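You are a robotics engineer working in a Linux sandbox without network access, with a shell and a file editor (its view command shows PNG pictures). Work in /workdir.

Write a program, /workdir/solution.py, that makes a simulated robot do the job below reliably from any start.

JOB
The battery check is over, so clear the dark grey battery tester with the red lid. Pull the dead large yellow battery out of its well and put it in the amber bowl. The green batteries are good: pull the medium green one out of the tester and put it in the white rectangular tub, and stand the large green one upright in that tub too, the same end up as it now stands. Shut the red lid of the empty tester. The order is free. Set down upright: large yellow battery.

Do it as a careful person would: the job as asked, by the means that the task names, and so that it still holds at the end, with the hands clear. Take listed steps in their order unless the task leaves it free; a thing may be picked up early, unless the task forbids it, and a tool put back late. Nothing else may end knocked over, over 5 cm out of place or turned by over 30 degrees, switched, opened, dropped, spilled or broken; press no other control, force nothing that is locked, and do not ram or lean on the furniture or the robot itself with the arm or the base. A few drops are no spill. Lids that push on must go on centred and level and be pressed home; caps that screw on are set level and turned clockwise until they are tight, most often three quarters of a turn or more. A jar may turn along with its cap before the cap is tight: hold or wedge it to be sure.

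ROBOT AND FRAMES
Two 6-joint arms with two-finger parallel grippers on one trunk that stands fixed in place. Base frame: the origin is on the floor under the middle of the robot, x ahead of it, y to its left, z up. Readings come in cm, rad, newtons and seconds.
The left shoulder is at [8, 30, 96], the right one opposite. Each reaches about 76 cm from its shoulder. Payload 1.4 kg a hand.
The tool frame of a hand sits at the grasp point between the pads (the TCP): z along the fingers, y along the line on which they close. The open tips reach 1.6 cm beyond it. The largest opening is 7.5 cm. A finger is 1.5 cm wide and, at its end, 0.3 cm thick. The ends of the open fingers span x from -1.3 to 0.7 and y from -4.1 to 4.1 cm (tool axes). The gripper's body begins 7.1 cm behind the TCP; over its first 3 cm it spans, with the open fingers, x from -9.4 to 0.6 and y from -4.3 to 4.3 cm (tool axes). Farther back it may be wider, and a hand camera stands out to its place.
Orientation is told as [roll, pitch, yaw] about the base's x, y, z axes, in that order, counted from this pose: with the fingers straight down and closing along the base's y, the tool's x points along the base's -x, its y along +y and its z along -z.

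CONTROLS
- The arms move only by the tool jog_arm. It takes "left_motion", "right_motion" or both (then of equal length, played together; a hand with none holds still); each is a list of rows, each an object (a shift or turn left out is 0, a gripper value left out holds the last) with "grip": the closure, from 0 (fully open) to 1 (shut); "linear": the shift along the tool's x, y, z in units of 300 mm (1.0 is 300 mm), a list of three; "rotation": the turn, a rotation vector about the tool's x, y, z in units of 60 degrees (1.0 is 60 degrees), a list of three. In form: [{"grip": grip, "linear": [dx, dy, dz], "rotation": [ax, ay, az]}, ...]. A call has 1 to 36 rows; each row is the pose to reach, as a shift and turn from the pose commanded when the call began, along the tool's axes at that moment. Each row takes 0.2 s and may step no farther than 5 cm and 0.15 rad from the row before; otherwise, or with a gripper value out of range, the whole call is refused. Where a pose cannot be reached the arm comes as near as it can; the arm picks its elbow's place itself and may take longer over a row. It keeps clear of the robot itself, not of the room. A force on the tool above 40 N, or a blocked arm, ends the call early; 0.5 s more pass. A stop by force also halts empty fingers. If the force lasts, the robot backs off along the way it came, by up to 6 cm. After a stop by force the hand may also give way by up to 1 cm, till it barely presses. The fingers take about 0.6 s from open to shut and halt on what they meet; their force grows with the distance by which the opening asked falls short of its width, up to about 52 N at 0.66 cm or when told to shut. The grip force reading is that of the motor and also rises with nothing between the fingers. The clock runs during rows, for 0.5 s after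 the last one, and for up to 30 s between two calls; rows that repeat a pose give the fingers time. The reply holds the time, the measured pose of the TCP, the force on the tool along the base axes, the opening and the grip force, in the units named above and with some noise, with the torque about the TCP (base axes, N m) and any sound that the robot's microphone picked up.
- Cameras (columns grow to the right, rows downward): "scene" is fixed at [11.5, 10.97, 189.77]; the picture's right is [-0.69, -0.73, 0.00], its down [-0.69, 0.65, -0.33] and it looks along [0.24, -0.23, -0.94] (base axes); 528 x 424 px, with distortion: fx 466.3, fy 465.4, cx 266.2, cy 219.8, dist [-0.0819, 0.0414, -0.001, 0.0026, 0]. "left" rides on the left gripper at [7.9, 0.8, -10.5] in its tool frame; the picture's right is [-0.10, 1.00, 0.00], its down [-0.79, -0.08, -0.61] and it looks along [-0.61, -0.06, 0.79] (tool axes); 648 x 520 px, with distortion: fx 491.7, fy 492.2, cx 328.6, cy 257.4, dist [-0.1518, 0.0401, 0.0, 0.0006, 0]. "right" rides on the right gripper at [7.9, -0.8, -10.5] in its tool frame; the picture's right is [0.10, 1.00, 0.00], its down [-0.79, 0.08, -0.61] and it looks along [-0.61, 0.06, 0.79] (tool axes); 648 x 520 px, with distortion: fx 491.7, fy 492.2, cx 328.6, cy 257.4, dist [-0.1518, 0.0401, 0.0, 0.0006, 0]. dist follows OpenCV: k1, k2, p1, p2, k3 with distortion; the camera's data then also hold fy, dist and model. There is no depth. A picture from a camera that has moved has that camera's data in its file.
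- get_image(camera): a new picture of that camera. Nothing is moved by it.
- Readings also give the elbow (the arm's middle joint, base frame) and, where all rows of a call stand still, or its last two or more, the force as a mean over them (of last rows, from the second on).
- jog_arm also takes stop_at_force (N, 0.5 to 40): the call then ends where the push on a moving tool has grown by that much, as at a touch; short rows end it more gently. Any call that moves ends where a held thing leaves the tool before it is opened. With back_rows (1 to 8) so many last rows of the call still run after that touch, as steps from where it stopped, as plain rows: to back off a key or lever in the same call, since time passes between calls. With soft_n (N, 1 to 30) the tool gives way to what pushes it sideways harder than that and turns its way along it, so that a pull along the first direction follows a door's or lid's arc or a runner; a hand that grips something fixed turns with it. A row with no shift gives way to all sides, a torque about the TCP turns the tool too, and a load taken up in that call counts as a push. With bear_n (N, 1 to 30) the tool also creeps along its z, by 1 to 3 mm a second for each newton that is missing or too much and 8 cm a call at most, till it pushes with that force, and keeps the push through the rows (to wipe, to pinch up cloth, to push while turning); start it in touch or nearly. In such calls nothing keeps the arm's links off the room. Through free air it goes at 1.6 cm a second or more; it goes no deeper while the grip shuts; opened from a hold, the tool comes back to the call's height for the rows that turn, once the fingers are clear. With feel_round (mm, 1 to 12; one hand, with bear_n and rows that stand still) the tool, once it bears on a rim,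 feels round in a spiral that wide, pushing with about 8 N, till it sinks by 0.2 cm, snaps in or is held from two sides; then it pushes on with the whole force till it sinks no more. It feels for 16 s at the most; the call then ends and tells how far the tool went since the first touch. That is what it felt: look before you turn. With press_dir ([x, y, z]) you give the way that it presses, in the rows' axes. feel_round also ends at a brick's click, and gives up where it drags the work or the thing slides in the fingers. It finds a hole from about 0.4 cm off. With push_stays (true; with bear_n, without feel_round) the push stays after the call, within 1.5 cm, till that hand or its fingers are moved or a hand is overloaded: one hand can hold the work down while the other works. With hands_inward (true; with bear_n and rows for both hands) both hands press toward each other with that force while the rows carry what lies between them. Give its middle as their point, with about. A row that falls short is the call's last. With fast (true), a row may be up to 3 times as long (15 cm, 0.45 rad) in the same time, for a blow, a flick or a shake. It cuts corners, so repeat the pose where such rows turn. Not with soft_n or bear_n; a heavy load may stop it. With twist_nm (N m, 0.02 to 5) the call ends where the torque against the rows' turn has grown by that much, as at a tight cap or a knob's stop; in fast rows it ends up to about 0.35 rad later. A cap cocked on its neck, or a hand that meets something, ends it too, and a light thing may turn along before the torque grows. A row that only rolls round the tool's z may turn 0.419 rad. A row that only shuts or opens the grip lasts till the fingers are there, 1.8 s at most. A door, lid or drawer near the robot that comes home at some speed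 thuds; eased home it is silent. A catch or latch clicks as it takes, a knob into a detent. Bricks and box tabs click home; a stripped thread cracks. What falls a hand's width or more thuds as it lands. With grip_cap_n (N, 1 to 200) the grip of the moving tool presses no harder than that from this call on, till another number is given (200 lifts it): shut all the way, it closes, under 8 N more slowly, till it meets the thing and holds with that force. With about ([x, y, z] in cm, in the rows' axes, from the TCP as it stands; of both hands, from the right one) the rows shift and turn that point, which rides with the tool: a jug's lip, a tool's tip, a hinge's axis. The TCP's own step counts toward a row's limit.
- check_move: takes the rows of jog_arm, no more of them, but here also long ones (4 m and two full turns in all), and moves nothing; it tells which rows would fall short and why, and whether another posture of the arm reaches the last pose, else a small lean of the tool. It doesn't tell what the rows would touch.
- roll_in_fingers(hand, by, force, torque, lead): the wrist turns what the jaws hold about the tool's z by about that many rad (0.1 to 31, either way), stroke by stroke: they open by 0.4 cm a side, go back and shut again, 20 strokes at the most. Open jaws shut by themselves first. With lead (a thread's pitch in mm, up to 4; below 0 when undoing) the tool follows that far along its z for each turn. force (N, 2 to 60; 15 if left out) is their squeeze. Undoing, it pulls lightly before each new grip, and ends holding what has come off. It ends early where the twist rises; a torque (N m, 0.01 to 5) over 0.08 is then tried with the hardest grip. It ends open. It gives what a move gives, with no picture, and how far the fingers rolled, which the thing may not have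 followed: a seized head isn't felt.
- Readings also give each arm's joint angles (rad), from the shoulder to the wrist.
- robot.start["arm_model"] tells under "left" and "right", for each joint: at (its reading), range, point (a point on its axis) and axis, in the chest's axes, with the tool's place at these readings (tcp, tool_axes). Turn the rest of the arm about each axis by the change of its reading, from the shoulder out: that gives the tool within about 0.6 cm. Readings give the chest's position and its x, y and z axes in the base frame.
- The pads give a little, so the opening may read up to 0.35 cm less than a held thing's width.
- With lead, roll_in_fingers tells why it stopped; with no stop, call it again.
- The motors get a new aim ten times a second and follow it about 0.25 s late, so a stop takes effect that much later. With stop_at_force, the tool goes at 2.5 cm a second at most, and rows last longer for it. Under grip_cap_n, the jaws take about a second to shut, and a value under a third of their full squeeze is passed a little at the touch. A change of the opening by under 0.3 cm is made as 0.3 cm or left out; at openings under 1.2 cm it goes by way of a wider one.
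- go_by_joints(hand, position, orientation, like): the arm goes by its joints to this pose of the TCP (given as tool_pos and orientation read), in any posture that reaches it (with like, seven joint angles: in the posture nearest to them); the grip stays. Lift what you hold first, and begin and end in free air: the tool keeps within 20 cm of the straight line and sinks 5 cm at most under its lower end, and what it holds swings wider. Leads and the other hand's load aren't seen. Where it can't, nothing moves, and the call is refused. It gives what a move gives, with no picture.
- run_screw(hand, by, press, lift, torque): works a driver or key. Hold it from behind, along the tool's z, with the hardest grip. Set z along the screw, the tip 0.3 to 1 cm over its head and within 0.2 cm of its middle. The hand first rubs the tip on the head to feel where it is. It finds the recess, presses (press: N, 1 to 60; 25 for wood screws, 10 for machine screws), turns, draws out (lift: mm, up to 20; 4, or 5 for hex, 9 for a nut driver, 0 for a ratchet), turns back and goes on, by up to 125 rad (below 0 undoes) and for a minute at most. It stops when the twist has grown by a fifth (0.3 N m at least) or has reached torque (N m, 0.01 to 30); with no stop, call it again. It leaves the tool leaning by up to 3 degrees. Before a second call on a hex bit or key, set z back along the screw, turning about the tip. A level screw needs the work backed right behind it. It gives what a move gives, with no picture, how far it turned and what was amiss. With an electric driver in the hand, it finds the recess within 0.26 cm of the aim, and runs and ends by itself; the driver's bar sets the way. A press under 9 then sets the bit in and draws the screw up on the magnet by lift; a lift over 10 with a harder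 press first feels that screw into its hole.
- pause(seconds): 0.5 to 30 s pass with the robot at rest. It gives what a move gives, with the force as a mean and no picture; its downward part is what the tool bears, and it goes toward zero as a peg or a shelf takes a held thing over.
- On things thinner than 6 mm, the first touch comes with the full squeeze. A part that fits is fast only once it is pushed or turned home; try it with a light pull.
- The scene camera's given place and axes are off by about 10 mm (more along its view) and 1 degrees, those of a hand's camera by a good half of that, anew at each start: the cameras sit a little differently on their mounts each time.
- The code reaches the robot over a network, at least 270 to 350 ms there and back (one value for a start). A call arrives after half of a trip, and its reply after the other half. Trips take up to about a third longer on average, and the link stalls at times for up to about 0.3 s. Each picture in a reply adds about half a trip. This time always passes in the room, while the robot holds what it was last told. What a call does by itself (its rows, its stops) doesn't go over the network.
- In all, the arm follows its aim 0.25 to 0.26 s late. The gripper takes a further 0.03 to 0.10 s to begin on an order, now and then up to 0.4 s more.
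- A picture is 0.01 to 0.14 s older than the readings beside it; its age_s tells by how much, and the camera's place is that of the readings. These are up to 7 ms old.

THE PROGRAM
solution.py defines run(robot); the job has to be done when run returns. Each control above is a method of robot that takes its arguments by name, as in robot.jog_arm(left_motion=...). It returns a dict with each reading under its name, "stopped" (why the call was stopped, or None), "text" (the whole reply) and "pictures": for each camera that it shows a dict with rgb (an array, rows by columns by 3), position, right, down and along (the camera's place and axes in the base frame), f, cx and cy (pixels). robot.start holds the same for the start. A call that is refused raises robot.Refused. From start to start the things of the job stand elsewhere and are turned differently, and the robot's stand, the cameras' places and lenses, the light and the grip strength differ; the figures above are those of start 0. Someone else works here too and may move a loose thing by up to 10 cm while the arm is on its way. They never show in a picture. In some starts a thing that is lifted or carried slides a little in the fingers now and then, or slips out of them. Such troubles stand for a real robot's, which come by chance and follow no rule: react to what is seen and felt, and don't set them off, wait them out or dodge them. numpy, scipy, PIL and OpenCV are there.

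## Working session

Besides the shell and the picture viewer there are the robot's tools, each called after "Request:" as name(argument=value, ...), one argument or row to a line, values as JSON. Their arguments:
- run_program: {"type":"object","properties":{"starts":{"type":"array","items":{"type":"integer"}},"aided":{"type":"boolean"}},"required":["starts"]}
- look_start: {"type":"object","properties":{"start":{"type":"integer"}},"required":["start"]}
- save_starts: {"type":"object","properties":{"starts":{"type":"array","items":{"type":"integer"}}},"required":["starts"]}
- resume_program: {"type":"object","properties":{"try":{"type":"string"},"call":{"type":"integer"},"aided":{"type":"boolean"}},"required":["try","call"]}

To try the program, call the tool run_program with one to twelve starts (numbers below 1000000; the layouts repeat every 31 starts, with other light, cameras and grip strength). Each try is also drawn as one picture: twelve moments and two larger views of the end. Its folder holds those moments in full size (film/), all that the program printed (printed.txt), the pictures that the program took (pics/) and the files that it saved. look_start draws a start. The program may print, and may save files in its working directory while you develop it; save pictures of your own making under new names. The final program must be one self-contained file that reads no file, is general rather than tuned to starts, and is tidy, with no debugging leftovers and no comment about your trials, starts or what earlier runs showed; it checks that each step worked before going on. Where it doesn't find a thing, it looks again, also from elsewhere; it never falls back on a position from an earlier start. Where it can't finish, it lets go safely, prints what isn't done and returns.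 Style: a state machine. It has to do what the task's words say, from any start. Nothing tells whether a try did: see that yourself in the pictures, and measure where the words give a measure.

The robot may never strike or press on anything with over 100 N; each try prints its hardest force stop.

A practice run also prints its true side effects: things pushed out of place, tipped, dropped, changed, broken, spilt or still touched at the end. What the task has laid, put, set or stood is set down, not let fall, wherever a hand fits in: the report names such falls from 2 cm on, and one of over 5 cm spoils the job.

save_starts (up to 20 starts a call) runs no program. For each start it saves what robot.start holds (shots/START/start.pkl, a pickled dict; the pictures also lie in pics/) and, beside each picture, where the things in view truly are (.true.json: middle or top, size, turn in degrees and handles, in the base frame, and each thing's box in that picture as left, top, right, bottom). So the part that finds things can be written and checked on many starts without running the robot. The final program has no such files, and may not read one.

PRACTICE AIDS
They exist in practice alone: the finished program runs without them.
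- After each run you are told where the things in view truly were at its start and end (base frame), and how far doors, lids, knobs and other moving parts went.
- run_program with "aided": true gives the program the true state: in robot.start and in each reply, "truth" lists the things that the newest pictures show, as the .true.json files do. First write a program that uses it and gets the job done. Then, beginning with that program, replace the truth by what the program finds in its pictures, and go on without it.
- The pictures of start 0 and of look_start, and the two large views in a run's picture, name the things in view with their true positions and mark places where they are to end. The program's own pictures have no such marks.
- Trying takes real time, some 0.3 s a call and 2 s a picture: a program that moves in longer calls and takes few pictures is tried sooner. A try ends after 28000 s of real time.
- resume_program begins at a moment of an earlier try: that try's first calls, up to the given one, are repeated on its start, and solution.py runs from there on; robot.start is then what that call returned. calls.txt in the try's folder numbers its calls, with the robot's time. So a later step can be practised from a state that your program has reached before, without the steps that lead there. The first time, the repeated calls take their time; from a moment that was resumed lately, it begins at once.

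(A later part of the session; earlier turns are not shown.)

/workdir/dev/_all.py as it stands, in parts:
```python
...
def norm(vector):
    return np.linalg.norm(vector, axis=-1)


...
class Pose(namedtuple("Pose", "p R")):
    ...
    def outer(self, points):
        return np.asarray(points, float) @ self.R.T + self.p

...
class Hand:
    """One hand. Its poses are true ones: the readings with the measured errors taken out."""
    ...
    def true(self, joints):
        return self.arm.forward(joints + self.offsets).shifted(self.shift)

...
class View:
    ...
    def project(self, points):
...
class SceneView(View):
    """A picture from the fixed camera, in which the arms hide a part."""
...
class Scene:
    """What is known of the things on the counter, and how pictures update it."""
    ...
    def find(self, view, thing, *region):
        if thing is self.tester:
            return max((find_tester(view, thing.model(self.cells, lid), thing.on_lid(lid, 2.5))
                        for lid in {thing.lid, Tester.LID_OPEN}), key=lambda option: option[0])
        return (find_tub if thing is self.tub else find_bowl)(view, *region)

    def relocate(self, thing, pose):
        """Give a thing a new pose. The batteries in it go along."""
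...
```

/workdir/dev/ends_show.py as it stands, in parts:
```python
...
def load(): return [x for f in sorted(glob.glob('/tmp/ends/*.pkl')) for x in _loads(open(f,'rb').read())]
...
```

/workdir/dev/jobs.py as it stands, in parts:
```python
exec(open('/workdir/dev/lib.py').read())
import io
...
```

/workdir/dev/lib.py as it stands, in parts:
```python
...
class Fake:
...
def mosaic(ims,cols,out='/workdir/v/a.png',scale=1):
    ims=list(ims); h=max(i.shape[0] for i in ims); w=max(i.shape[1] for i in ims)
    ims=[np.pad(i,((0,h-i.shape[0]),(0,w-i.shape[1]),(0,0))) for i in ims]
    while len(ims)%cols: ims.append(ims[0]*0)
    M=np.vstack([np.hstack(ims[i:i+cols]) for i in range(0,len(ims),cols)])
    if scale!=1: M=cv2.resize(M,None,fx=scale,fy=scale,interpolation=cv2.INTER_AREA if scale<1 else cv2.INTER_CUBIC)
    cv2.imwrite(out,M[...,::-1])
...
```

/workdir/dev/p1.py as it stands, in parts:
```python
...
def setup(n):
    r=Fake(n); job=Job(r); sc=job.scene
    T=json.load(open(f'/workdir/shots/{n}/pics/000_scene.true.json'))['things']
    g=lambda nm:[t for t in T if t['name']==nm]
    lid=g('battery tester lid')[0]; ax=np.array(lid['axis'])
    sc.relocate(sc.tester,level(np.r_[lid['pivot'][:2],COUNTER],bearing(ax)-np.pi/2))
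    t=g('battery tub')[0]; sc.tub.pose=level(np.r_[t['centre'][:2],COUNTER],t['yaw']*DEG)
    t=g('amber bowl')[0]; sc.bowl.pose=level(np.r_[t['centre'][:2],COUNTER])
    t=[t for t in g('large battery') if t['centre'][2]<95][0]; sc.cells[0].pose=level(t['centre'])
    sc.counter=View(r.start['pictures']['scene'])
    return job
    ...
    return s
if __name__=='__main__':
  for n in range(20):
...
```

```bash
cd /workdir && cat src/70_job.py; cat dev/spy.py dev/res.py dev/lib.py
```

```text
# ---------------------------------------------------------------- the state machine

class Job:
    """Each state is a method that does its step, checks it and returns the next state."""

    CELL_TRIES, LID_TRIES, ROOM_TRIES, SETBACKS, SURE = 30, 6, 5, 40, 0.7
    LID_FORCES = (14, 21, 27, 33, 38)

    def __init__(self, robot):
        self.hands = [Hand(robot, side) for side in ("left", "right")]
        self.scene = Scene(robot, self.hands)
        self.cells, self.tester = self.scene.cells, self.scene.tester
        self.planner = Planner(self.hands, self.scene)
        self.hand = self.hands[0]
        self.cell = self.grasp = self.opening = self.place = self.held = None
        self.lid_shut, self.inspected, self.tries = False, [], Counter()

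    def run(self):
        """Go from state to state. Whatever goes wrong in one is told and leads to recovery, or at last to the end."""
        state, setbacks = self.survey, 0
        while state and setbacks < self.SETBACKS + 3:
            try:
                state = state()
            except Exception as setback:
                print(f"{state.__name__}: {setback}")
                setbacks += 1
                state = self.recover if setbacks < self.SETBACKS else self.give_up
        left = [f"the {cell.name} is not set down {'upright ' * cell.upright}in the {cell.home}"
                for cell in self.cells if not self.scene.is_done(cell)]
        left += [] if self.lid_shut else ["the lid is not shut"]
        print("Not done: " + "; ".join(left) if left else "The job is done.")

    # ---- moves that the states share

    def clear_of(self, hand, pose):
        """A pose drawn back from this one and high enough to travel at."""
        return hand.within_reach(pose.shifted(max(0, COUNTER + 15 - pose.p[2]) * UP - 3 * heading(hand.radial(pose.p))))

    def withdraw(self, hand):
        """Lift the hand from among the things."""
        if hand.goal.p[2] < COUNTER + 9:
            hand.swing(hand.within_reach(hand.goal.shifted(5 * UP - 1.5 * ahead(hand.goal.R))), pace=1.0)
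        if hand.goal.p[2] < COUNTER + 14:
            hand.swing(self.clear_of(hand, hand.goal), FULL_OPENING)

    def park(self, *hands):
        """Move hands out of the scene camera's view of the counter."""
        for hand in hands:
            yaw = np.sign(hand.arm.base[1]) * 35 * DEG
            rest = Pose(hand.arm.base * [1, 1, 0] + 24 * heading(yaw) + (COUNTER + 17) * UP, tool_axes(yaw, 30 * DEG))
            if norm(hand.goal.p - rest.p) > 2:
                self.withdraw(hand)
                hand.swing(rest)

    def take(self, hand):
        """Make this the working hand, with the other one out of its way."""
        self.park(*[other for other in self.hands if other is not hand])
        self.hand = hand

    def nearest_hand(self, place):
        return min(self.hands, key=lambda hand: hand.distance(place))

    def first_of(self, loose):
        """The loose battery that is nearest to its home, unless it has fallen and another stands in its way."""
        cell = max(loose, key=lambda cell: self.scene.home(cell).depth(cell.pose.p))
        for other in self.scene.others(cell):
            in_the_way = on_end(other.pose) and not other.in_well and norm(other.pose.p - cell.pose.p) < 7
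            if in_the_way and not on_end(cell.pose) and self.tries["room"] < self.ROOM_TRIES:
                self.tries["room"] += 1
                return other
        return cell

    def travel(self, pose):
        self.withdraw(self.hand)
        self.hand.swing(self.clear_of(self.hand, pose), FULL_OPENING)
        self.hand.swing(pose, pace=2.0)

    def look_at(self, target, best_tilt, turn=0.0):
        """Bring the working hand to where its camera shows the target under the fingertips, tilted much as asked."""
        hand = self.hand
        self.withdraw(hand)
        tilts = np.r_[np.arange(best_tilt, 60 * DEG, 2 * DEG), np.arange(best_tilt, 0, -2 * DEG)]
        for share, tilt in product((1, 0.7, 0.4, 0), tilts):
            axes = tool_axes(hand.radial(target) + share * turn, tilt)
            eye = (COUNTER + 15.5) * UP + axes @ hand.told_mount.p
            far = (eye[2] - target[2]) * np.tan(tilt + 20 * DEG + 6 * DEG * ramp(tilt, 25 * DEG, 40 * DEG))
            pose = Pose((target - eye - far * ahead(axes)) * [1, 1, 0] + (COUNTER + 15.5) * UP, axes)
            if hand.margin(pose) > 1.6 and (self.tester.pose is None or self.tester.depth(pose.p) < -3):
                hand.swing(pose, FULL_OPENING)
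                return hand.look()
        raise Setback("there is no pose to look from")

    def next_turn(self, subject, angle):
        """Count a try. Each one is made from another side than the last."""
        self.tries[subject] += 1
        return (-angle, 0, angle)[self.tries[subject] % 3]

    def holds(self):
        return -0.55 < self.hand.width - self.cell.span(self.grasp.kind) < (0.4 if self.grasp.kind == "ends" else 0.13)

    def shut(self):
        """Close the fingers. They are opened a little and closed again while the battery sticks askew."""
        hand = self.hand
        hand.grip(0)
        for _ in range(3):
            if not self.holds() and self.cell.span(self.grasp.kind) < hand.width < FULL_OPENING - 0.5:
                hand.grip(hand.width + 0.4)
                hand.grip(0)
        if not self.holds():
            raise Setback(f"the fingers did not close on the {self.cell.name} alone")

    def see_held(self):
        """Update how the battery sits in the fingers."""
        if not self.holds():
            raise Setback(f"the {self.cell.name} is not in the fingers")
        self.held = sight_held(self.hand.look(), self.cell, self.held)

    # ---- states: getting to know the place

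    def survey(self):
        """Map the counter. What the scene camera does not show is looked for with the hands."""
        scene, self.cell = self.scene, None
        self.park(*self.hands)
        scene.counter = scene.look()
        missing = scene.survey(scene.counter, [scene.tester, scene.tub, scene.bowl])
        for side in (30, 0, -30):
            if missing:
                target = np.array([58, side, COUNTER])
                self.take(self.nearest_hand(target))
                missing = scene.survey(self.look_at(target, 42 * DEG), missing)
        for thing in scene.survey(scene.counter, missing, strictness=0.75):
            if thing.pose is None:
                raise Setback(f"the {thing.NAME} was not found")
        return self.calibrate

    def calibrate(self):
        """Measure the errors of each hand against the tester."""
        scene = self.scene
        for hand in self.hands:
            if not hand.calibrated:
                self.take(hand)
                view = self.look_at(self.tester.pose.outer(Tester.MIDDLE), 40 * DEG, self.next_turn(hand, 12 * DEG))
                hand.grip(4.2)
                hand.mount, found = fit_mount(hand, [view, hand.look()])
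                if found < 0.45:
                    raise Setback("the fingers were not found in the picture")
                view.place()
                seen, found = sight_tester(view, self.tester.model(self.cells), self.tester.pose, 200)
                score, now = scene.find(scene.look(), self.tester)
                if found < 0.55 or (score > Tester.LEAST_SCORE and norm(now.p - self.tester.pose.p) > 1.5):
                    raise Setback("the tester is not where it was")
                hand.calibrate(view, seen, self.tester.pose)
                view.place()
                for cell in self.cells:
                    if cell.pose is None:
                        scene.spot(view, cell)
        return self.choose

    def choose(self):
        """Loose batteries come first, since they may stand in the way of those in the tester."""
        todo = [cell for cell in self.cells if not self.scene.is_done(cell) and self.tries[cell] < self.CELL_TRIES]
        self.cell = next((cell for cell in todo if cell.pose is None), None)
        if self.cell:
            return self.search
        if not todo:
            leave_lid = self.lid_shut or self.tries["lid"] >= self.LID_TRIES or any(cell.in_well for cell in self.cells)
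            return self.inspect if leave_lid else self.check_lid
        loose = [cell for cell in todo if not cell.in_well]
        if loose:
            self.cell = self.first_of(loose)
            if self.cell.sure_of_ends < self.SURE and not self.scene.is_done(self.cell):
                return self.examine
        plans = [(cell, self.planner.plan(cell, self.hand)) for cell in ([self.cell] if loose else todo)]
        self.cell, grasp = min(plans, key=lambda pair: pair[1].cost if pair[1] else np.inf)
        self.tries[self.cell] += 1 if grasp else 8
        if not grasp:
            raise Setback(f"no hand can take the {self.cell.name}")
        self.take(grasp.hand)
        self.grasp = grasp
        return self.aim

    def search(self):
        """Look where the scene camera shows the battery's colour, in its well, where it was last, and all round."""
        cell, scene = self.cell, self.scene
        turn = self.next_turn(cell, 25 * DEG)
        targets = scene.patches(cell)[:3] + [cell.last_place] * (cell.last_place is not None)
        targets += [self.tester.pose.p + [x, side * y, 0]
                    for x, y in ((-16, 8), (-10, 22), (3, 12)) for side in (-1, 1)]
        for target in targets:
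            target = np.r_[target[:2], COUNTER + 2]
            hands = sorted(self.hands, key=lambda hand: hand.distance(target))
            for hand in [hand for hand, most in zip(hands, (76, 66)) if hand.distance(target) < most]:
                self.take(hand)
                view = self.look_at(target, 20 * DEG, turn)
                if cell.well is not None and self.tester.depth(target) > -2:
                    scene.check_well(view, cell)
                scene.take_stock(view)
                if cell.pose is not None:
                    return self.choose
        self.tries[cell] += 8
        raise Setback(f"the {cell.name} was not found")

    def examine(self):
        """Look at a battery that was lost from the side, until it is clear which end is which."""
        cell = self.cell
        self.tries[cell] += 1
        axis, tilt = cell.pose.R[:, 2], (45 if on_end(cell.pose) else 10) * DEG
        views = [(hand, turn) for hand in self.hands for turn in np.array([-45, -20, 0, 20, 45]) * DEG
                 if hand is self.hand or hand.distance(cell.pose.p) < 66]
        views.sort(key=lambda view: abs(heading(view[0].radial(cell.pose.p) + view[1]) @ axis)
                   + 0.4 * (view[0] is not self.hand) + 0.1 * abs(view[1]))
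        for hand, turn in views[:5]:
            if cell.sure_of_ends < self.SURE:
                self.take(hand)
                view = self.look_at(cell.pose.p, tilt, turn)
                if self.scene.in_sight(view, cell) > 0.4 and not self.scene.see_cell(view, cell):
                    raise Setback(f"the {cell.name} is not where it was")
        cell.sure_of_ends = max(cell.sure_of_ends, self.SURE)
        return self.choose

    # ---- states: moving a battery

    def aim(self):
        """Look at the battery from close by; plan anew if it is not where it was thought to be."""
        cell, planned = self.cell, self.cell.pose
        self.planner.tried.append((planned.p, self.grasp))
        self.travel(self.planner.outlook(cell, self.grasp))
        if not self.scene.see_cell(self.hand.look(), cell):
            raise Setback(f"the {cell.name} is not where it was")
        if has_moved(cell.pose, planned, 10 * DEG):
            self.planner.tried.pop()
            return self.choose
        self.opening = self.grasp.opening
        before = self.planner.approach(cell, self.grasp)[0]
        self.hand.move(self.hand.within_reach(before.shifted(UP - ahead(before.R))), opening=self.opening)
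        return self.rake if self.grasp.kind == "rake" else self.reach

    def reach(self):
        """Line the fingers up just before the battery, then put them round it."""
        cell, hand, grasp = self.cell, self.hand, self.grasp
        before, grip = self.planner.approach(cell, grasp)
        for _ in range(4):
            hand.move(before, pace=0.6)
            hand.settle()
            planned = cell.pose
            if not self.scene.see_cell(hand.look(), cell) or has_moved(cell.pose, planned, 25 * DEG):
                raise Setback(f"the {cell.name} has moved")
            before, grip = self.planner.approach(cell, grasp)
            off = without(hand.pose.p - before.p, unit(grip.p - before.p))
            if abs(off @ grasp.axes[:, 1]) < 0.2 and norm(off) < 0.45:
                break
        if norm(off) > 1:
            raise Setback(f"the fingers could not be lined up with the {cell.name}")
        hand.move(grip, pace=0.5)
        if not hand.settle(0.25):
            raise Setback("something is in the way of the fingers")
        return self.close

    def rake(self):
        """Roll a fallen battery out into the open with the fingertips."""
        cell, hand, push = self.cell, self.hand, Planner.RAKE * self.grasp.push
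        before, touch = self.planner.approach(cell, self.grasp)
        hand.move(before, pace=0.6)
        hand.settle()
        cell.lose(cell.pose.p + push / 2)
        hand.move(touch, touch.shifted(push), pace=0.3)
        return self.survey

    def close(self):
        """Grip the battery; the opening tells whether it is in the fingers."""
        held = gripped(self.hand.pose.inverse() @ self.cell.pose, self.grasp.kind)
        self.cell.times_taken += 1
        self.shut()
        self.held, self.place, self.cell.set_down, self.inspected = held, None, False, []
        return self.lift

    def lift(self):
        """Draw the battery straight up, and look at how it sits in the fingers."""
        cell, hand = self.cell, self.hand
        hand.move(hand.within_reach(hand.goal.shifted(3 * UP)), pace=0.5)
        hand.settle(0.4)
        self.see_held()
        cell.in_well = False
        return self.carry if self.place or cell.is_secure(self.held) else self.put_back

    def put_back(self):
        """Set a battery that has slid to the fingertips down where it was taken, to take it anew."""
        print(f"lift: the {self.cell.name} has slid in the fingers")
        self.let_go()
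        return self.survey

    def carry(self):
        """Take the battery over its home, or over a spot from which it can be taken on better.

        The spot is chosen anew if the home has been moved or the battery has shifted in the fingers meanwhile.
        """
        cell, hand, planner, home = self.cell, self.hand, self.planner, self.scene.home(self.cell)
        self.scene.follow(home)
        cost, spot, way = self.place = planner.best_place(cell, hand, self.held, hand.goal.R)
        if spot is None:
            raise Setback(f"there is no spot for the {cell.name}")
        hand.move(*planner.route(cell, hand, self.held, planner.stance(cell, self.held, spot, way)))
< truncated lines 303-324 >
...f release(self):
        """Take the weight off the battery and open the fingers."""
        cell, hand = self.cell, self.hand
        pose = hand.pose @ self.held
        hand.move(hand.goal.shifted(0.5 * (hand.pose.p[2] - hand.goal.p[2]) * UP))
        self.opening = cell.release_opening(self.held)
        hand.grip(self.opening)
        cell.pose, cell.set_down, self.held = cell.released(pose), True, None
        return self.verify

    def verify(self):
        """Look whether the battery has stayed as it was set down."""
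        cell = self.cell
        view = self.look_at(cell.pose.p, 32 * DEG)
        if not self.scene.see_cell(view, cell):
            raise Setback(f"the {cell.name} did not stay as it was set down")
        return self.choose

    # ---- states: the lid

    def on_tab(self, angle, tilt, hook, above, far=6.17):
        """The pose in which the shut fingers lie on the lid's tab, far from the hinge, and reach on by hook."""
        tester = self.tester
        square = bearing(tester.pose.R[:, 0])
        axes = tool_axes(square + 0.6 * wrap(self.hand.radial(tester.pose.p) - square), tilt)
        return Pose(tester.pose.outer(tester.on_lid(angle, far)) - axes @ [0.65, 0, 1.6 - hook] + above * UP, axes)

    def steepest_tilt(self, least, angle, *place):
        """The least tilt of the tool, from this one on, at which the hand gets to a place on the tab."""
        for tilt in np.arange(least, 90 * DEG, 3 * DEG):
            if self.hand.margin(self.on_tab(angle, tilt, *place)) > 1.2:
                return tilt
        raise Setback("the lid is out of reach")

    def check_lid(self):
        """Measure the lid's angle. Until the catch has taken it, the lid rests a little ajar."""
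        tester = self.tester
        self.tries["lid"] += 1
        self.take(self.nearest_hand(tester.pose.p))
        self.scene.see_lid(self.look_at(tester.pose.outer(Tester.MIDDLE), 37 * DEG))
        self.lid_shut = tester.lid < (8 if self.hand.heard_click else 1.5) * DEG
        self.hand.heard_click = False
        if self.lid_shut or self.tries["lid"] >= self.LID_TRIES:
            return self.choose
        return self.pull_lid if tester.lid > 12 * DEG else self.press_lid

    def pull_lid(self):
        """Hook the fingers over the tab and draw the lid down along its arc."""
        hand, tester = self.hand, self.tester
        tilt = self.steepest_tilt(45 * DEG, tester.lid, 2.2, 2.5)
        low_tilt, bear = self.steepest_tilt(min(tilt, 55 * DEG), 0, 1.8, 2), 1.5 + self.tries["lid"]
        arc = [self.on_tab(share * Tester.LID_OPEN, low_tilt + share * (tilt - low_tilt), 1 + 1.2 * share,
                           -0.8 - (bear - 0.8) * share) for share in np.linspace(tester.lid / Tester.LID_OPEN, 0, 11)]
        over = self.on_tab(tester.lid, tilt, 2.2, 2.5)
        hand.swing(self.clear_of(hand, over.shifted(UP - 4 * ahead(over.R))), 0)
        hand.move(hand.within_reach(over.shifted(UP)), over, pace=1.0)
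        hand.settle(0.3)
        tester.lid = Tester.LID_AJAR
        hand.move(*arc, pace=0.6)
        return self.check_lid if hand.heard_click else self.press_lid

    def press_lid(self):
        """Line the fingertips up over the tab, then press harder and harder until the catch clicks."""
        hand, far = self.hand, 4.5 + 0.08 * self.tries["lid"]
        tilt = self.steepest_tilt(35 * DEG, 0, 0, 3, far)
        over = self.on_tab(0, tilt, 0, 3, far)
        if norm(hand.goal.p - over.p) > 7:
            hand.swing(self.clear_of(hand, over), 0)
        hand.move(over, pace=1.0)
        hand.settle(0.25)
        with suppress(Setback):
            self.scene.see_tester(hand.look())
        for force in self.LID_FORCES:
            hand.move(self.on_tab(0, tilt, 0, 1.6, far), pace=0.6)
            if hand.heard_click or not hand.settle(0.2) or not hand.press(force):
                break
        return self.check_lid

    # ---- states: ending

    def inspect(self):
        """Look once more at all that was set down."""
        scene = self.scene
        self.park(*self.hands)
        scene.survey(scene.look(), [scene.tub, scene.bowl])
        for cell in self.cells:
            if scene.is_done(cell) and cell not in self.inspected:
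                self.inspected.append(cell)
                self.take(self.nearest_hand(cell.pose.p))
                if not scene.see_cell(self.look_at(cell.pose.p, 32 * DEG), cell) or not scene.is_done(cell):
                    raise Setback(f"the {cell.name} is no longer in its place")
        return self.finish

    def finish(self):
        self.park(*self.hands)

    def let_go(self):
        """Open the fingers. A battery that they still hold is first lowered onto what is under it."""
        cell, hand = self.cell, self.hand
        if self.held is not None:
            if self.holds():
                with suppress(Setback):
                    hand.touch_down(20)
                cell.set_down = True
            cell.lose((hand.pose @ self.held).p)
            self.held = None
        if cell and self.opening and hand.width < self.opening:
            hand.grip(self.opening)

    def recover(self):
        """Go on with a battery that is still held; otherwise get clear and take stock."""
        cell, hand = self.cell, self.hand
        if self.held is not None:
            hand.grip(0)
            self.tries[cell] += 2
            if self.holds() and self.tries[cell] < self.CELL_TRIES:
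                return self.lift
        self.let_go()
        return self.survey

    def give_up(self):
        self.let_go()
        return self.finish


def run(robot):
    Job(robot).run()


# ======== dev harness
import pickle, os, traceback
np.set_printoptions(precision=2, suppress=True, linewidth=200)
_LOG=[]; _N=[0]
def note(*a): print(*a, file=open('log.txt','a'))
class Spy:
    def __init__(s,r): s.r=r; s.start=r.start; s.Refused=r.Refused; s.truth=r.start.get('truth'); s.clock=0; s.seen=set()
    def __getattr__(s,name):
        def call(**kw):
            rep=getattr(s.r,name)(**kw); _LOG.append((name,{k:v for k,v in kw.items() if 'motion' not in k},rep))
            if rep.get('truth'): s.truth=rep['truth']
            if name=='get_image':
                T=[f"{t['name'].split()[0 if t['name'].endswith('y') else -1]}{t['centre']}"+(f"t{t['tilt']}" if t.get('tilt') else '')+(f"a{t['now']}" if 'now' in t else '') for t in rep.get('truth') or [] if 'batter' in t['name'] or 'bowl' in t['name']]
                T=[t for t in T if t not in s.seen]; s.seen|=set(T)
                note(f"[{len(_LOG)}] pic {kw['camera']}",' '.join(sorted(T)))
            else:
                n='left' if 'left_motion' in kw else 'right'; s.clock=rep['clock']
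                extra=[l for l in rep['text'].split('\n') if not l.startswith(('left_','right_','chest','clock')) and 'joints allow' not in l and l.strip()]
                note(f"[{len(_LOG)}] {n[0]} t={rep['clock']:.0f} n={len(kw.get(n+'_motion',[]))} read={np.array(rep[n+'_tool_pos'])} F={np.array(rep[n+'_ft_force'])} w={rep[n+'_width']} gf={rep[n+'_finger_force']}",rep['stopped'] or '',extra or '')
            return rep
        return call
def _overlay(view,items,txt=''):
    im=(255*(view.picture['rgb']/255.)**0.7).astype(np.uint8)
    for model,pose in items:
        for u in trace(view,model,pose)[1]:
            if np.abs(u).max()<3000: cv2.circle(im,tuple((u*16).astype(int)),16,(0,255,255),-1,cv2.LINE_AA,4)
    if isinstance(view,HandView): im=np.ascontiguousarray(im[::-1,::-1])
    cv2.putText(im,txt,(5,im.shape[0]-10),0,0.8,(255,0,255),2)
    _N[0]+=1; cv2.imwrite(f'o{len(_LOG):03d}_{_N[0]:03d}.jpg',im[...,::-1])
_fit=fit; _Q=[0]
def _show(view,model,P,f):
    _overlay(view,[(model,P)],f'{len(_LOG)} f={f:.2f}'); note(f"     fit {P.p} up={P.R[:,2]} f={f:.2f}",f"tool {view.tool.inner(P.p)}" if hasattr(view,'tool') and norm(view.tool.p-P.p)<4 else '')
def fit(sights,*a,**k):
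    P,f=_fit(sights,*a,**k)
    if not _Q[0]: _show(*sights[0],P,f)
    return P,f
_sc=sight_cell
def sight_cell(view,cell,*a,**k):
    _Q[0]=1; P,f=_sc(view,cell,*a,**k); _Q[0]=0; _show(view,cell.model,P,f)
    if hasattr(view,'tool'): _SIGHTS.append(_dumps(dict(n=len(_LOG),camera=view.camera,tool=view.tool,width=view.width,side=view.hand.side,screens=view.screens,cell=cell.name,args=a,pose=P,found=f)))
    return P,f
def _scored(name):
    f=globals()[name]
    def g(view,*a):
        _Q[0]=1; sc,P=f(view,*a); _Q[0]=0; note(f"     {name} {sc:.2f}",P and P.p[:2],P and round(bearing(P.R[:,0])/DEG)); return sc,P
    globals()[name]=g
for _n in ('find_tub','find_bowl','find_tester'): _scored(_n)
def _noted(cls,name,fmt):
    f=getattr(cls,name) if cls else globals()[name]
    def g(*a,**k):
        r=f(*a,**k); note('    ',name,fmt(r,*a)); return r
    setattr(cls,name,g) if cls else globals().__setitem__(name,g)
_noted(None,'lid_angle',lambda r,*a:round(r/DEG)); _noted(None,'end_evidence',lambda r,*a:round(float(r),2))
_noted(Planner,'route',lambda r,*a:[x.p for x in r]); _noted(Scene,'patches',lambda r,*a:[x[:2] for x in r])
_noted(Planner,'plan',lambda r,s,c,h:(c.name,r and (r.hand.side,r.kind,round(float(r.cost),1))))
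import io
_SNAP=[]; _SIGHTS=[]
class _P(pickle.Pickler):
    def persistent_id(s,o):
        if isinstance(o,Spy): return 'ROBOT'
        if isinstance(o,type) and globals().get(o.__name__) is o and o.__name__ not in('Rotation',): return o.__name__
        if isinstance(o,np.ndarray) and o.size>100000 and o.dtype!=np.uint8 and s.lean: return 'BIG'
        if isinstance(o,dict) and 'arm_model' in o and s.lean: return 'BIG'
def _dumps(o,lean=True):
    b=io.BytesIO(); p=_P(b); p.lean=lean; p.dump(o); return b.getvalue()
_OLD=[False]
class _Old(tuple):
    def __new__(c,*a): return tuple.__new__(c,a)
def _loads(b,robot=None):
    u=pickle.Unpickler(io.BytesIO(b)); u.persistent_load=lambda k: robot if k=='ROBOT' else None if k=='BIG' else _Old if k in('Place','Grasp','Spot','Way') and _OLD[0] else globals()[k]
    return u.load()
def _snap(job):
    c=job.scene.counter; job.scene.counter=None; a=job.planner; job.planner=a.tried
    b=_dumps(job); job.scene.counter=c; job.planner=a; return b
def restore(run_dir,call,robot,state=None):
    """the job as it was at the last state boundary at or before that call"""
    n,name,b=[x for x in pickle.load(open(f'/workdir/runs/{run_dir}/snap.pkl','rb')) if x[0]<=call and state in(None,x[1])][-1]
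    _OLD[0]=run_dir<'035'; job=_loads(b,robot); S,L=pickle.load(open(f'/workdir/runs/{run_dir}/log.pkl','rb'))
    job.planner=Planner(job.hands,job.scene)
    for c in job.cells: c.__dict__.setdefault('times_taken',1); c.core=np.linspace(-UP,UP,5)*(c.length/2-c.radius)
    if _OLD[0]:
        job.grasp=Grasp(0,job.hand,None,'top',5); job.place=None; job.tries.clear(); job.__dict__.setdefault('inspected',[])
        for c in job.cells: c.__dict__.setdefault('sure_of_ends',np.inf if c.pose is not None else 0); c.__dict__.setdefault('set_down',job.scene.home(c).depth(c.pose.p)>0 if c.pose is not None else False)
    for h in job.hands:
        if 'left_tool_pos' in robot.start: h.reply=robot.start
        elif h.reply is None: h.reply=S
        if n!=call or (robot.start.get('stopped') and h is job.hand): h.resync()
    pics=[e[2] for e in L[:n] if e[0]=='get_image' and e[1]['camera']=='scene']
    if pics: job.scene.counter=View(pics[0]['pictures']['scene'])
    return job,name
def _wrap(name):
    f=getattr(Job,name)
    def g(self):
        _SNAP.append((len(_LOG),name,_snap(self)))
        x=''
        if name=='aim':
            A=self.grasp.axes; x=f"{self.grasp.kind} o{self.grasp.opening:.1f} {self.hand.side} t {standing_tilt(self.cell.pose.R[:,2]@A)/DEG:.0f} tilt {np.arccos(-A[2,2])/DEG:.0f} yaw {bearing(A[:,2])/DEG:.0f} slope {np.arcsin(A[2,1])/DEG:.0f} skew {np.arcsin(abs(self.cell.pose.R[:,2]@A[:,1]))/DEG:.0f} at {self.cell.pose.p} up {self.cell.pose.R[:,2]}"
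        if name=='lower': x=f"place {self.place.spot.point} axis {self.place.way.axis} c{self.place.cost:.1f} {self.place.spot.is_home} held {self.held.p} {self.held.R[:,2]}"
        note(f"== {name}",self.cell.name if self.cell else '',x)
        try: return f(self)
        except Setback as e: note('!! SETBACK',name,e); raise
        except Exception as e: note('!! CRASH',name,traceback.format_exc()); raise
    g.__name__=name; setattr(Job,name,g)
import inspect,re
_src=open('/workdir/src/70_job.py').read().split('# ---- states',1)[1]
for _n in re.findall(r'    def (\w+)\(self\):',_src):
    if _n!='let_go': _wrap(_n)
_run=run
def run(robot):
    try: _run(Spy(robot))
    finally: _save(robot)
def _save(robot):
    pickle.dump((robot.start,_LOG),open('log.pkl','wb')); pickle.dump(_SNAP,open('snap.pkl','wb')); pickle.dump(_SIGHTS,open('sights.pkl','wb'))


def run(robot):
    best=None
    for line in open('/workdir/dev/resume.txt'):
        d,call,*state=line.split(); call=int(call)
        t=[float(l.split()[1]) for l in open(f'/workdir/runs/{d}/calls.txt') if l.split()[0]==str(call)][0]
        gap=abs(t-robot.start['clock'])
        if best is None or gap<best[0]: best=(gap,d,int(state[1]) if len(state)>1 else call,state[0] if state else None)
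    assert best[0]<1.5,best
    job,name=restore(best[1],best[2],robot,best[3])
    note('resumed',best,name)
    if name=='pull_lid' and best[1]<'020': name='check_lid'
    def first():
        del job.survey; return getattr(job,name)
    job.survey=first; job.run()
import glob,pickle,sys,os,json,time
src=''.join(open(f).read() for f in sorted(glob.glob('/workdir/src/[0-8]*.py')))
exec(compile(src,'/workdir/dev/_all.py','exec')); open('/workdir/dev/_all.py','w').write(src)
np.set_printoptions(precision=2,suppress=True,linewidth=200)
class Fake:
    class Refused(Exception): pass
    def __init__(s,st): s.start=pickle.load(open(f'/workdir/shots/{st%31}/start.pkl','rb')) if isinstance(st,int) else st
def mosaic(ims,cols,out='/workdir/v/a.png',scale=1):
    ims=list(ims); h=max(i.shape[0] for i in ims); w=max(i.shape[1] for i in ims)
    ims=[np.pad(i,((0,h-i.shape[0]),(0,w-i.shape[1]),(0,0))) for i in ims]
    while len(ims)%cols: ims.append(ims[0]*0)
    M=np.vstack([np.hstack(ims[i:i+cols]) for i in range(0,len(ims),cols)])
    if scale!=1: M=cv2.resize(M,None,fx=scale,fy=scale,interpolation=cv2.INTER_AREA if scale<1 else cv2.INTER_CUBIC)
    cv2.imwrite(out,M[...,::-1])
def overlay(view,items,txt='',gamma=0.7):
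    im=(255*(view.picture['rgb']/255.)**gamma).astype(np.uint8)
    for model,pose in items:
        for u in trace(view,model,pose)[1]:
            if np.abs(u).max()<3000: cv2.circle(im,tuple((u*16).astype(int)),16,(0,255,255),-1,cv2.LINE_AA,4)
    if isinstance(view,HandView): im=np.ascontiguousarray(im[::-1,::-1])
    cv2.putText(im,txt,(5,im.shape[0]-10),0,0.7,(255,0,255),2)
    return im
def load_pic(path):
    d=json.load(open(path+'.json')); d['rgb']=cv2.imread(path+'.png')[...,::-1].copy(); return d
```

```bash
cd /workdir && sed -n 296,330p src/70_job.py; ls runs | tail -20; ls runs/056_start22 runs/056_start23; cat runs/056_start22/printed.txt; cat runs/056_start23/printed.txt | sort | uniq -c
```

```text
        """
        cell, hand, planner, home = self.cell, self.hand, self.planner, self.scene.home(self.cell)
        self.scene.follow(home)
        cost, spot, way = self.place = planner.best_place(cell, hand, self.held, hand.goal.R)
        if spot is None:
            raise Setback(f"there is no spot for the {cell.name}")
        hand.move(*planner.route(cell, hand, self.held, planner.stance(cell, self.held, spot, way)))
        hand.settle(0.4)
        self.see_held()
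        moved = spot.is_home and self.scene.follow(home)
        if not moved and planner.place_cost(cell, hand, self.held, spot, way) < cost + 3:
            return self.lower
        self.tries[cell] += 1
        if self.tries[cell] > self.CELL_TRIES:
            raise Setback(f"the {cell.name} could not be brought over a good spot")
        return self.carry

    def lower(self):
        """Lower the battery until it rests on the floor of its spot."""
        hand, down = self.hand, self.planner.stance(self.cell, self.held, self.place.spot, self.place.way)
        hand.move(down.shifted(Planner.HOVER * UP), pace=1.0)
        hand.settle(0.25)
        if not hand.touch_down(5.6):
            raise Setback(f"the {self.cell.name} met no floor")
        if hand.pose.p[2] > down.p[2] + 2:
            raise Setback(f"the {self.cell.name} met something above the floor")
        return self.release

    def release(self):
        """Take the weight off the battery and open the fingers."""
        cell, hand = self.cell, self.hand
        pose = hand.pose @ self.held
        hand.move(hand.goal.shifted(0.5 * (hand.pose.p[2] - hand.goal.p[2]) * UP))
        self.opening = cell.release_opening(self.held)
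        hand.grip(self.opening)
054_start34
054_start35
054_start36
054_start62
054_start63
054_start66
055_start67
055_start68
055_start69
055_start70
055_start71
055_start72
055_start73
055_start74
056_start20
056_start21
056_start22
056_start23
056_start24
057_start22
runs/056_start22:
calls.txt
film
film.png
pics
printed.txt
solution.py

runs/056_start23:
calls.txt
film
film.png
pics
printed.txt
solution.py
carry: the left arm stopped: stopped in row 9 (left hand): the held thing left the tool; the commanded pose is now the measured one
examine: the medium green battery is not where it was
examine: the medium green battery is not where it was
examine: the medium green battery is not where it was
examine: the medium green battery is not where it was
aim: the medium green battery is not where it was
aim: the medium green battery is not where it was
Not done: the medium green battery is not set down in the tub
      1 Not done: the large green battery is not set down upright in the tub; the large yellow battery is not set down upright in the bowl; the medium green battery is not set down in the tub; the lid is not shut
     40 survey: the tester was not found
```

```bash
cd /workdir && cat > dev/stress.py <<'EOF'
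exec(open('/workdir/dev/lib.py').read())
import multiprocessing as mp
def one(n):
    S=pickle.load(open(f'/workdir/shots/{n}/start.pkl','rb')); T=json.load(open(f'/workdir/shots/{n}/pics/000_scene.true.json'))['things']
    R=Fake(S); hands=[Hand(R,s) for s in('left','right')]; sc=Scene(R,hands)
    v=SceneView(S['pictures']['scene'],hands)
    out=f'{n:4d} ({n%31:2d})'
    for th,key in((sc.bowl,'bowl'),(sc.tub,'tub'),(sc.tester,'tester')):
        t=[x for x in T if x['name'].endswith(key) or (key=='tester' and 'tester' in x['name'] and 'lid' not in x['name'].split()[-1])]
        t0=time.time(); s,P=sc.find(v,th); dt=time.time()-t0
        if P is None: out+=f' | {key} none'; continue
        if s>th.LEAST_SCORE: sc.relocate(th,P)
        c=P.outer([-3.75,0,0]) if key=='tester' else P.p
        e=norm(c[:2]-np.array(t[0]['centre'][:2])) if t else np.nan
        hid=v.hidden[int(np.clip(v.project(np.array(t[0]['centre']))[1],0,423)),int(np.clip(v.project(np.array(t[0]['centre']))[0],0,527))] if t else '?'
        out+=f" | {key} {s:.2f} e{e:4.1f} {dt:.1f}s {'HID' if hid else ''}"+(' ***' if (s<th.LEAST_SCORE+0.05 or e>4) else '')
    return out
if __name__=='__main__':
    ns=[int(a) for a in sys.argv[1:]] or sorted(int(d) for d in os.listdir('/workdir/shots'))
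    with mp.Pool(2) as p:
        for o in p.imap(one,ns): print(o,flush=True)
EOF
python3 -c "
import json;print(json.load(open('/workdir/shots/23/pics/000_scene.true.json'))['things'])" | cut -c1-1500; OMP_NUM_THREADS=1 timeout 560 python3 dev/stress.py > dev/stress0.txt; grep -c . dev/stress0.txt; grep '\*\*\*\|none' dev/stress0.txt; head -5 dev/stress0.txt
```

```text
[{'name': 'large battery', 'centre': [52.0, 13.4, 95.6], 'size': [3.3, 3.2, 6.1], 'yaw': -90.0, 'tilt': 0, 'foot_top_z': [92.6, 98.7], 'box': [325, 236, 345, 259]}, {'name': 'amber bowl', 'centre': [51.6, 28.3, 93.6], 'size': [20.0, 19.0, 4.5], 'yaw': 89.0, 'tilt': 0, 'foot_top_z': [91.4, 95.9], 'box': [325, 144, 425, 237]}, {'name': 'medium battery', 'centre': [52.0, 9.2, 96.2], 'size': [2.6, 2.5, 5.0], 'yaw': -90.0, 'tilt': 0, 'foot_top_z': [93.7, 98.7], 'box': [315, 255, 330, 272]}, {'name': 'battery tub', 'centre': [44.2, -8.8, 93.4], 'size': [20.0, 14.0, 4.0], 'yaw': 91.0, 'tilt': 0, 'foot_top_z': [91.4, 95.4], 'box': [172, 254, 291, 381]}, {'name': 'large battery', 'centre': [36.3, 16.3, 94.4], 'size': [3.3, 3.2, 6.1], 'yaw': 145.0, 'tilt': 0, 'foot_top_z': [91.4, 97.5], 'box': [271, 181, 288, 207]}, {'name': 'battery tester lid', 'centre': [55.4, 10.0, 101.3], 'handles': [[56.1, 10.0, 104.6]], 'moves': 'turns', 'axis': [0.0, 1.0, 0.0], 'pivot': [55.0, 10.0, 99.1], 'now': 100.0, 'shut_open': [0.0, 100.0], 'box': [321, 240, 364, 290]}, {'name': 'headlamp head', 'centre': [46.0, -58.9, 95.0], 'handles': [[44.5, -58.8, 93.9]], 'moves': 'turns', 'axis': [-0.1, -0.99, 0.0], 'pivot': [47.3, -59.1, 92.8], 'now': 0.0, 'shut_open': [0.0, 60.0]}, {'name': 'battery tester', 'centre': [51.2, 10.0, 95.0], 'size': [12.0, 8.4, 7.2], 'yaw': -90.0, 'tilt': 0, 'foot_top_z': [91.4, 98.6], 'box': [285, 228, 350, 300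]}, {'name': 'led candle', 'centre': [59.1, 47.4, 99.4], 'size': [5.4, 5.4,
100
  23 (23) | bowl 0.83 e 0.9 0.1s  | tub 0.69 e 1.1 1.0s  | tester 0.25 e16.0 0.6s  ***
  94 ( 1) | bowl 0.89 e 4.0 0.1s  | tub 0.64 e 4.1 1.0s  *** | tester 0.72 e 4.0 1.1s 
 116 (23) | bowl 0.82 e 3.0 0.1s  | tub 0.73 e 2.2 0.9s  | tester 0.30 e16.3 0.6s  ***
 128 ( 4) | bowl 0.87 e 1.2 0.1s  | tub 0.60 e 0.8 1.1s  | tester 0.19 e14.6 0.6s  ***
 142 (18) | bowl 0.81 e 1.2 0.1s  | tub 0.66 e 1.3 0.9s  | tester 0.26 e21.2 1.0s  ***
 147 (23) | bowl 0.80 e 1.5 0.1s  | tub 0.72 e 1.0 0.9s  | tester 0.27 e12.1 2.3s  ***
 168 (13) | bowl 0.81 e 2.4 0.1s  | tub 0.25 e39.0 1.0s HID *** | tester 0.80 e 3.0 1.1s 
   0 ( 0) | bowl 0.75 e 0.9 0.1s  | tub 0.63 e 0.6 1.1s  | tester 0.78 e nan 1.2s HID
   1 ( 1) | bowl 0.83 e 0.9 0.1s  | tub 0.69 e 1.0 1.2s  | tester 0.76 e 0.5 1.3s 
   2 ( 2) | bowl 0.86 e 0.5 0.1s  | tub 0.62 e 0.8 1.0s  | tester 0.73 e 0.5 1.1s 
   3 ( 3) | bowl 0.84 e 1.2 0.1s  | tub 0.70 e 1.6 1.0s  | tester 0.68 e 1.3 2.0s 
   4 ( 4) | bowl 0.84 e 2.4 0.1s  | tub 0.62 e 2.7 1.0s  | tester 0.74 e 2.3 1.1s 
```

```bash
cd /workdir && cat > dev/t1.py <<'EOF'
exec(open('/workdir/dev/lib.py').read())
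ims=[]
for n in (23,128,142,168):
    S=pickle.load(open(f'/workdir/shots/{n}/start.pkl','rb'))
    R=Fake(S); hands=[Hand(R,s) for s in('left','right')]
    v=SceneView(S['pictures']['scene'],hands)
    ims.append(v.picture['rgb']); ims.append(np.uint8(255*np.dstack([v.maps['red'],v.maps['orange'],v.hidden*0.5])))
mosaic(ims,4)
EOF
python3 dev/t1.py
```

```text
(no output)
```

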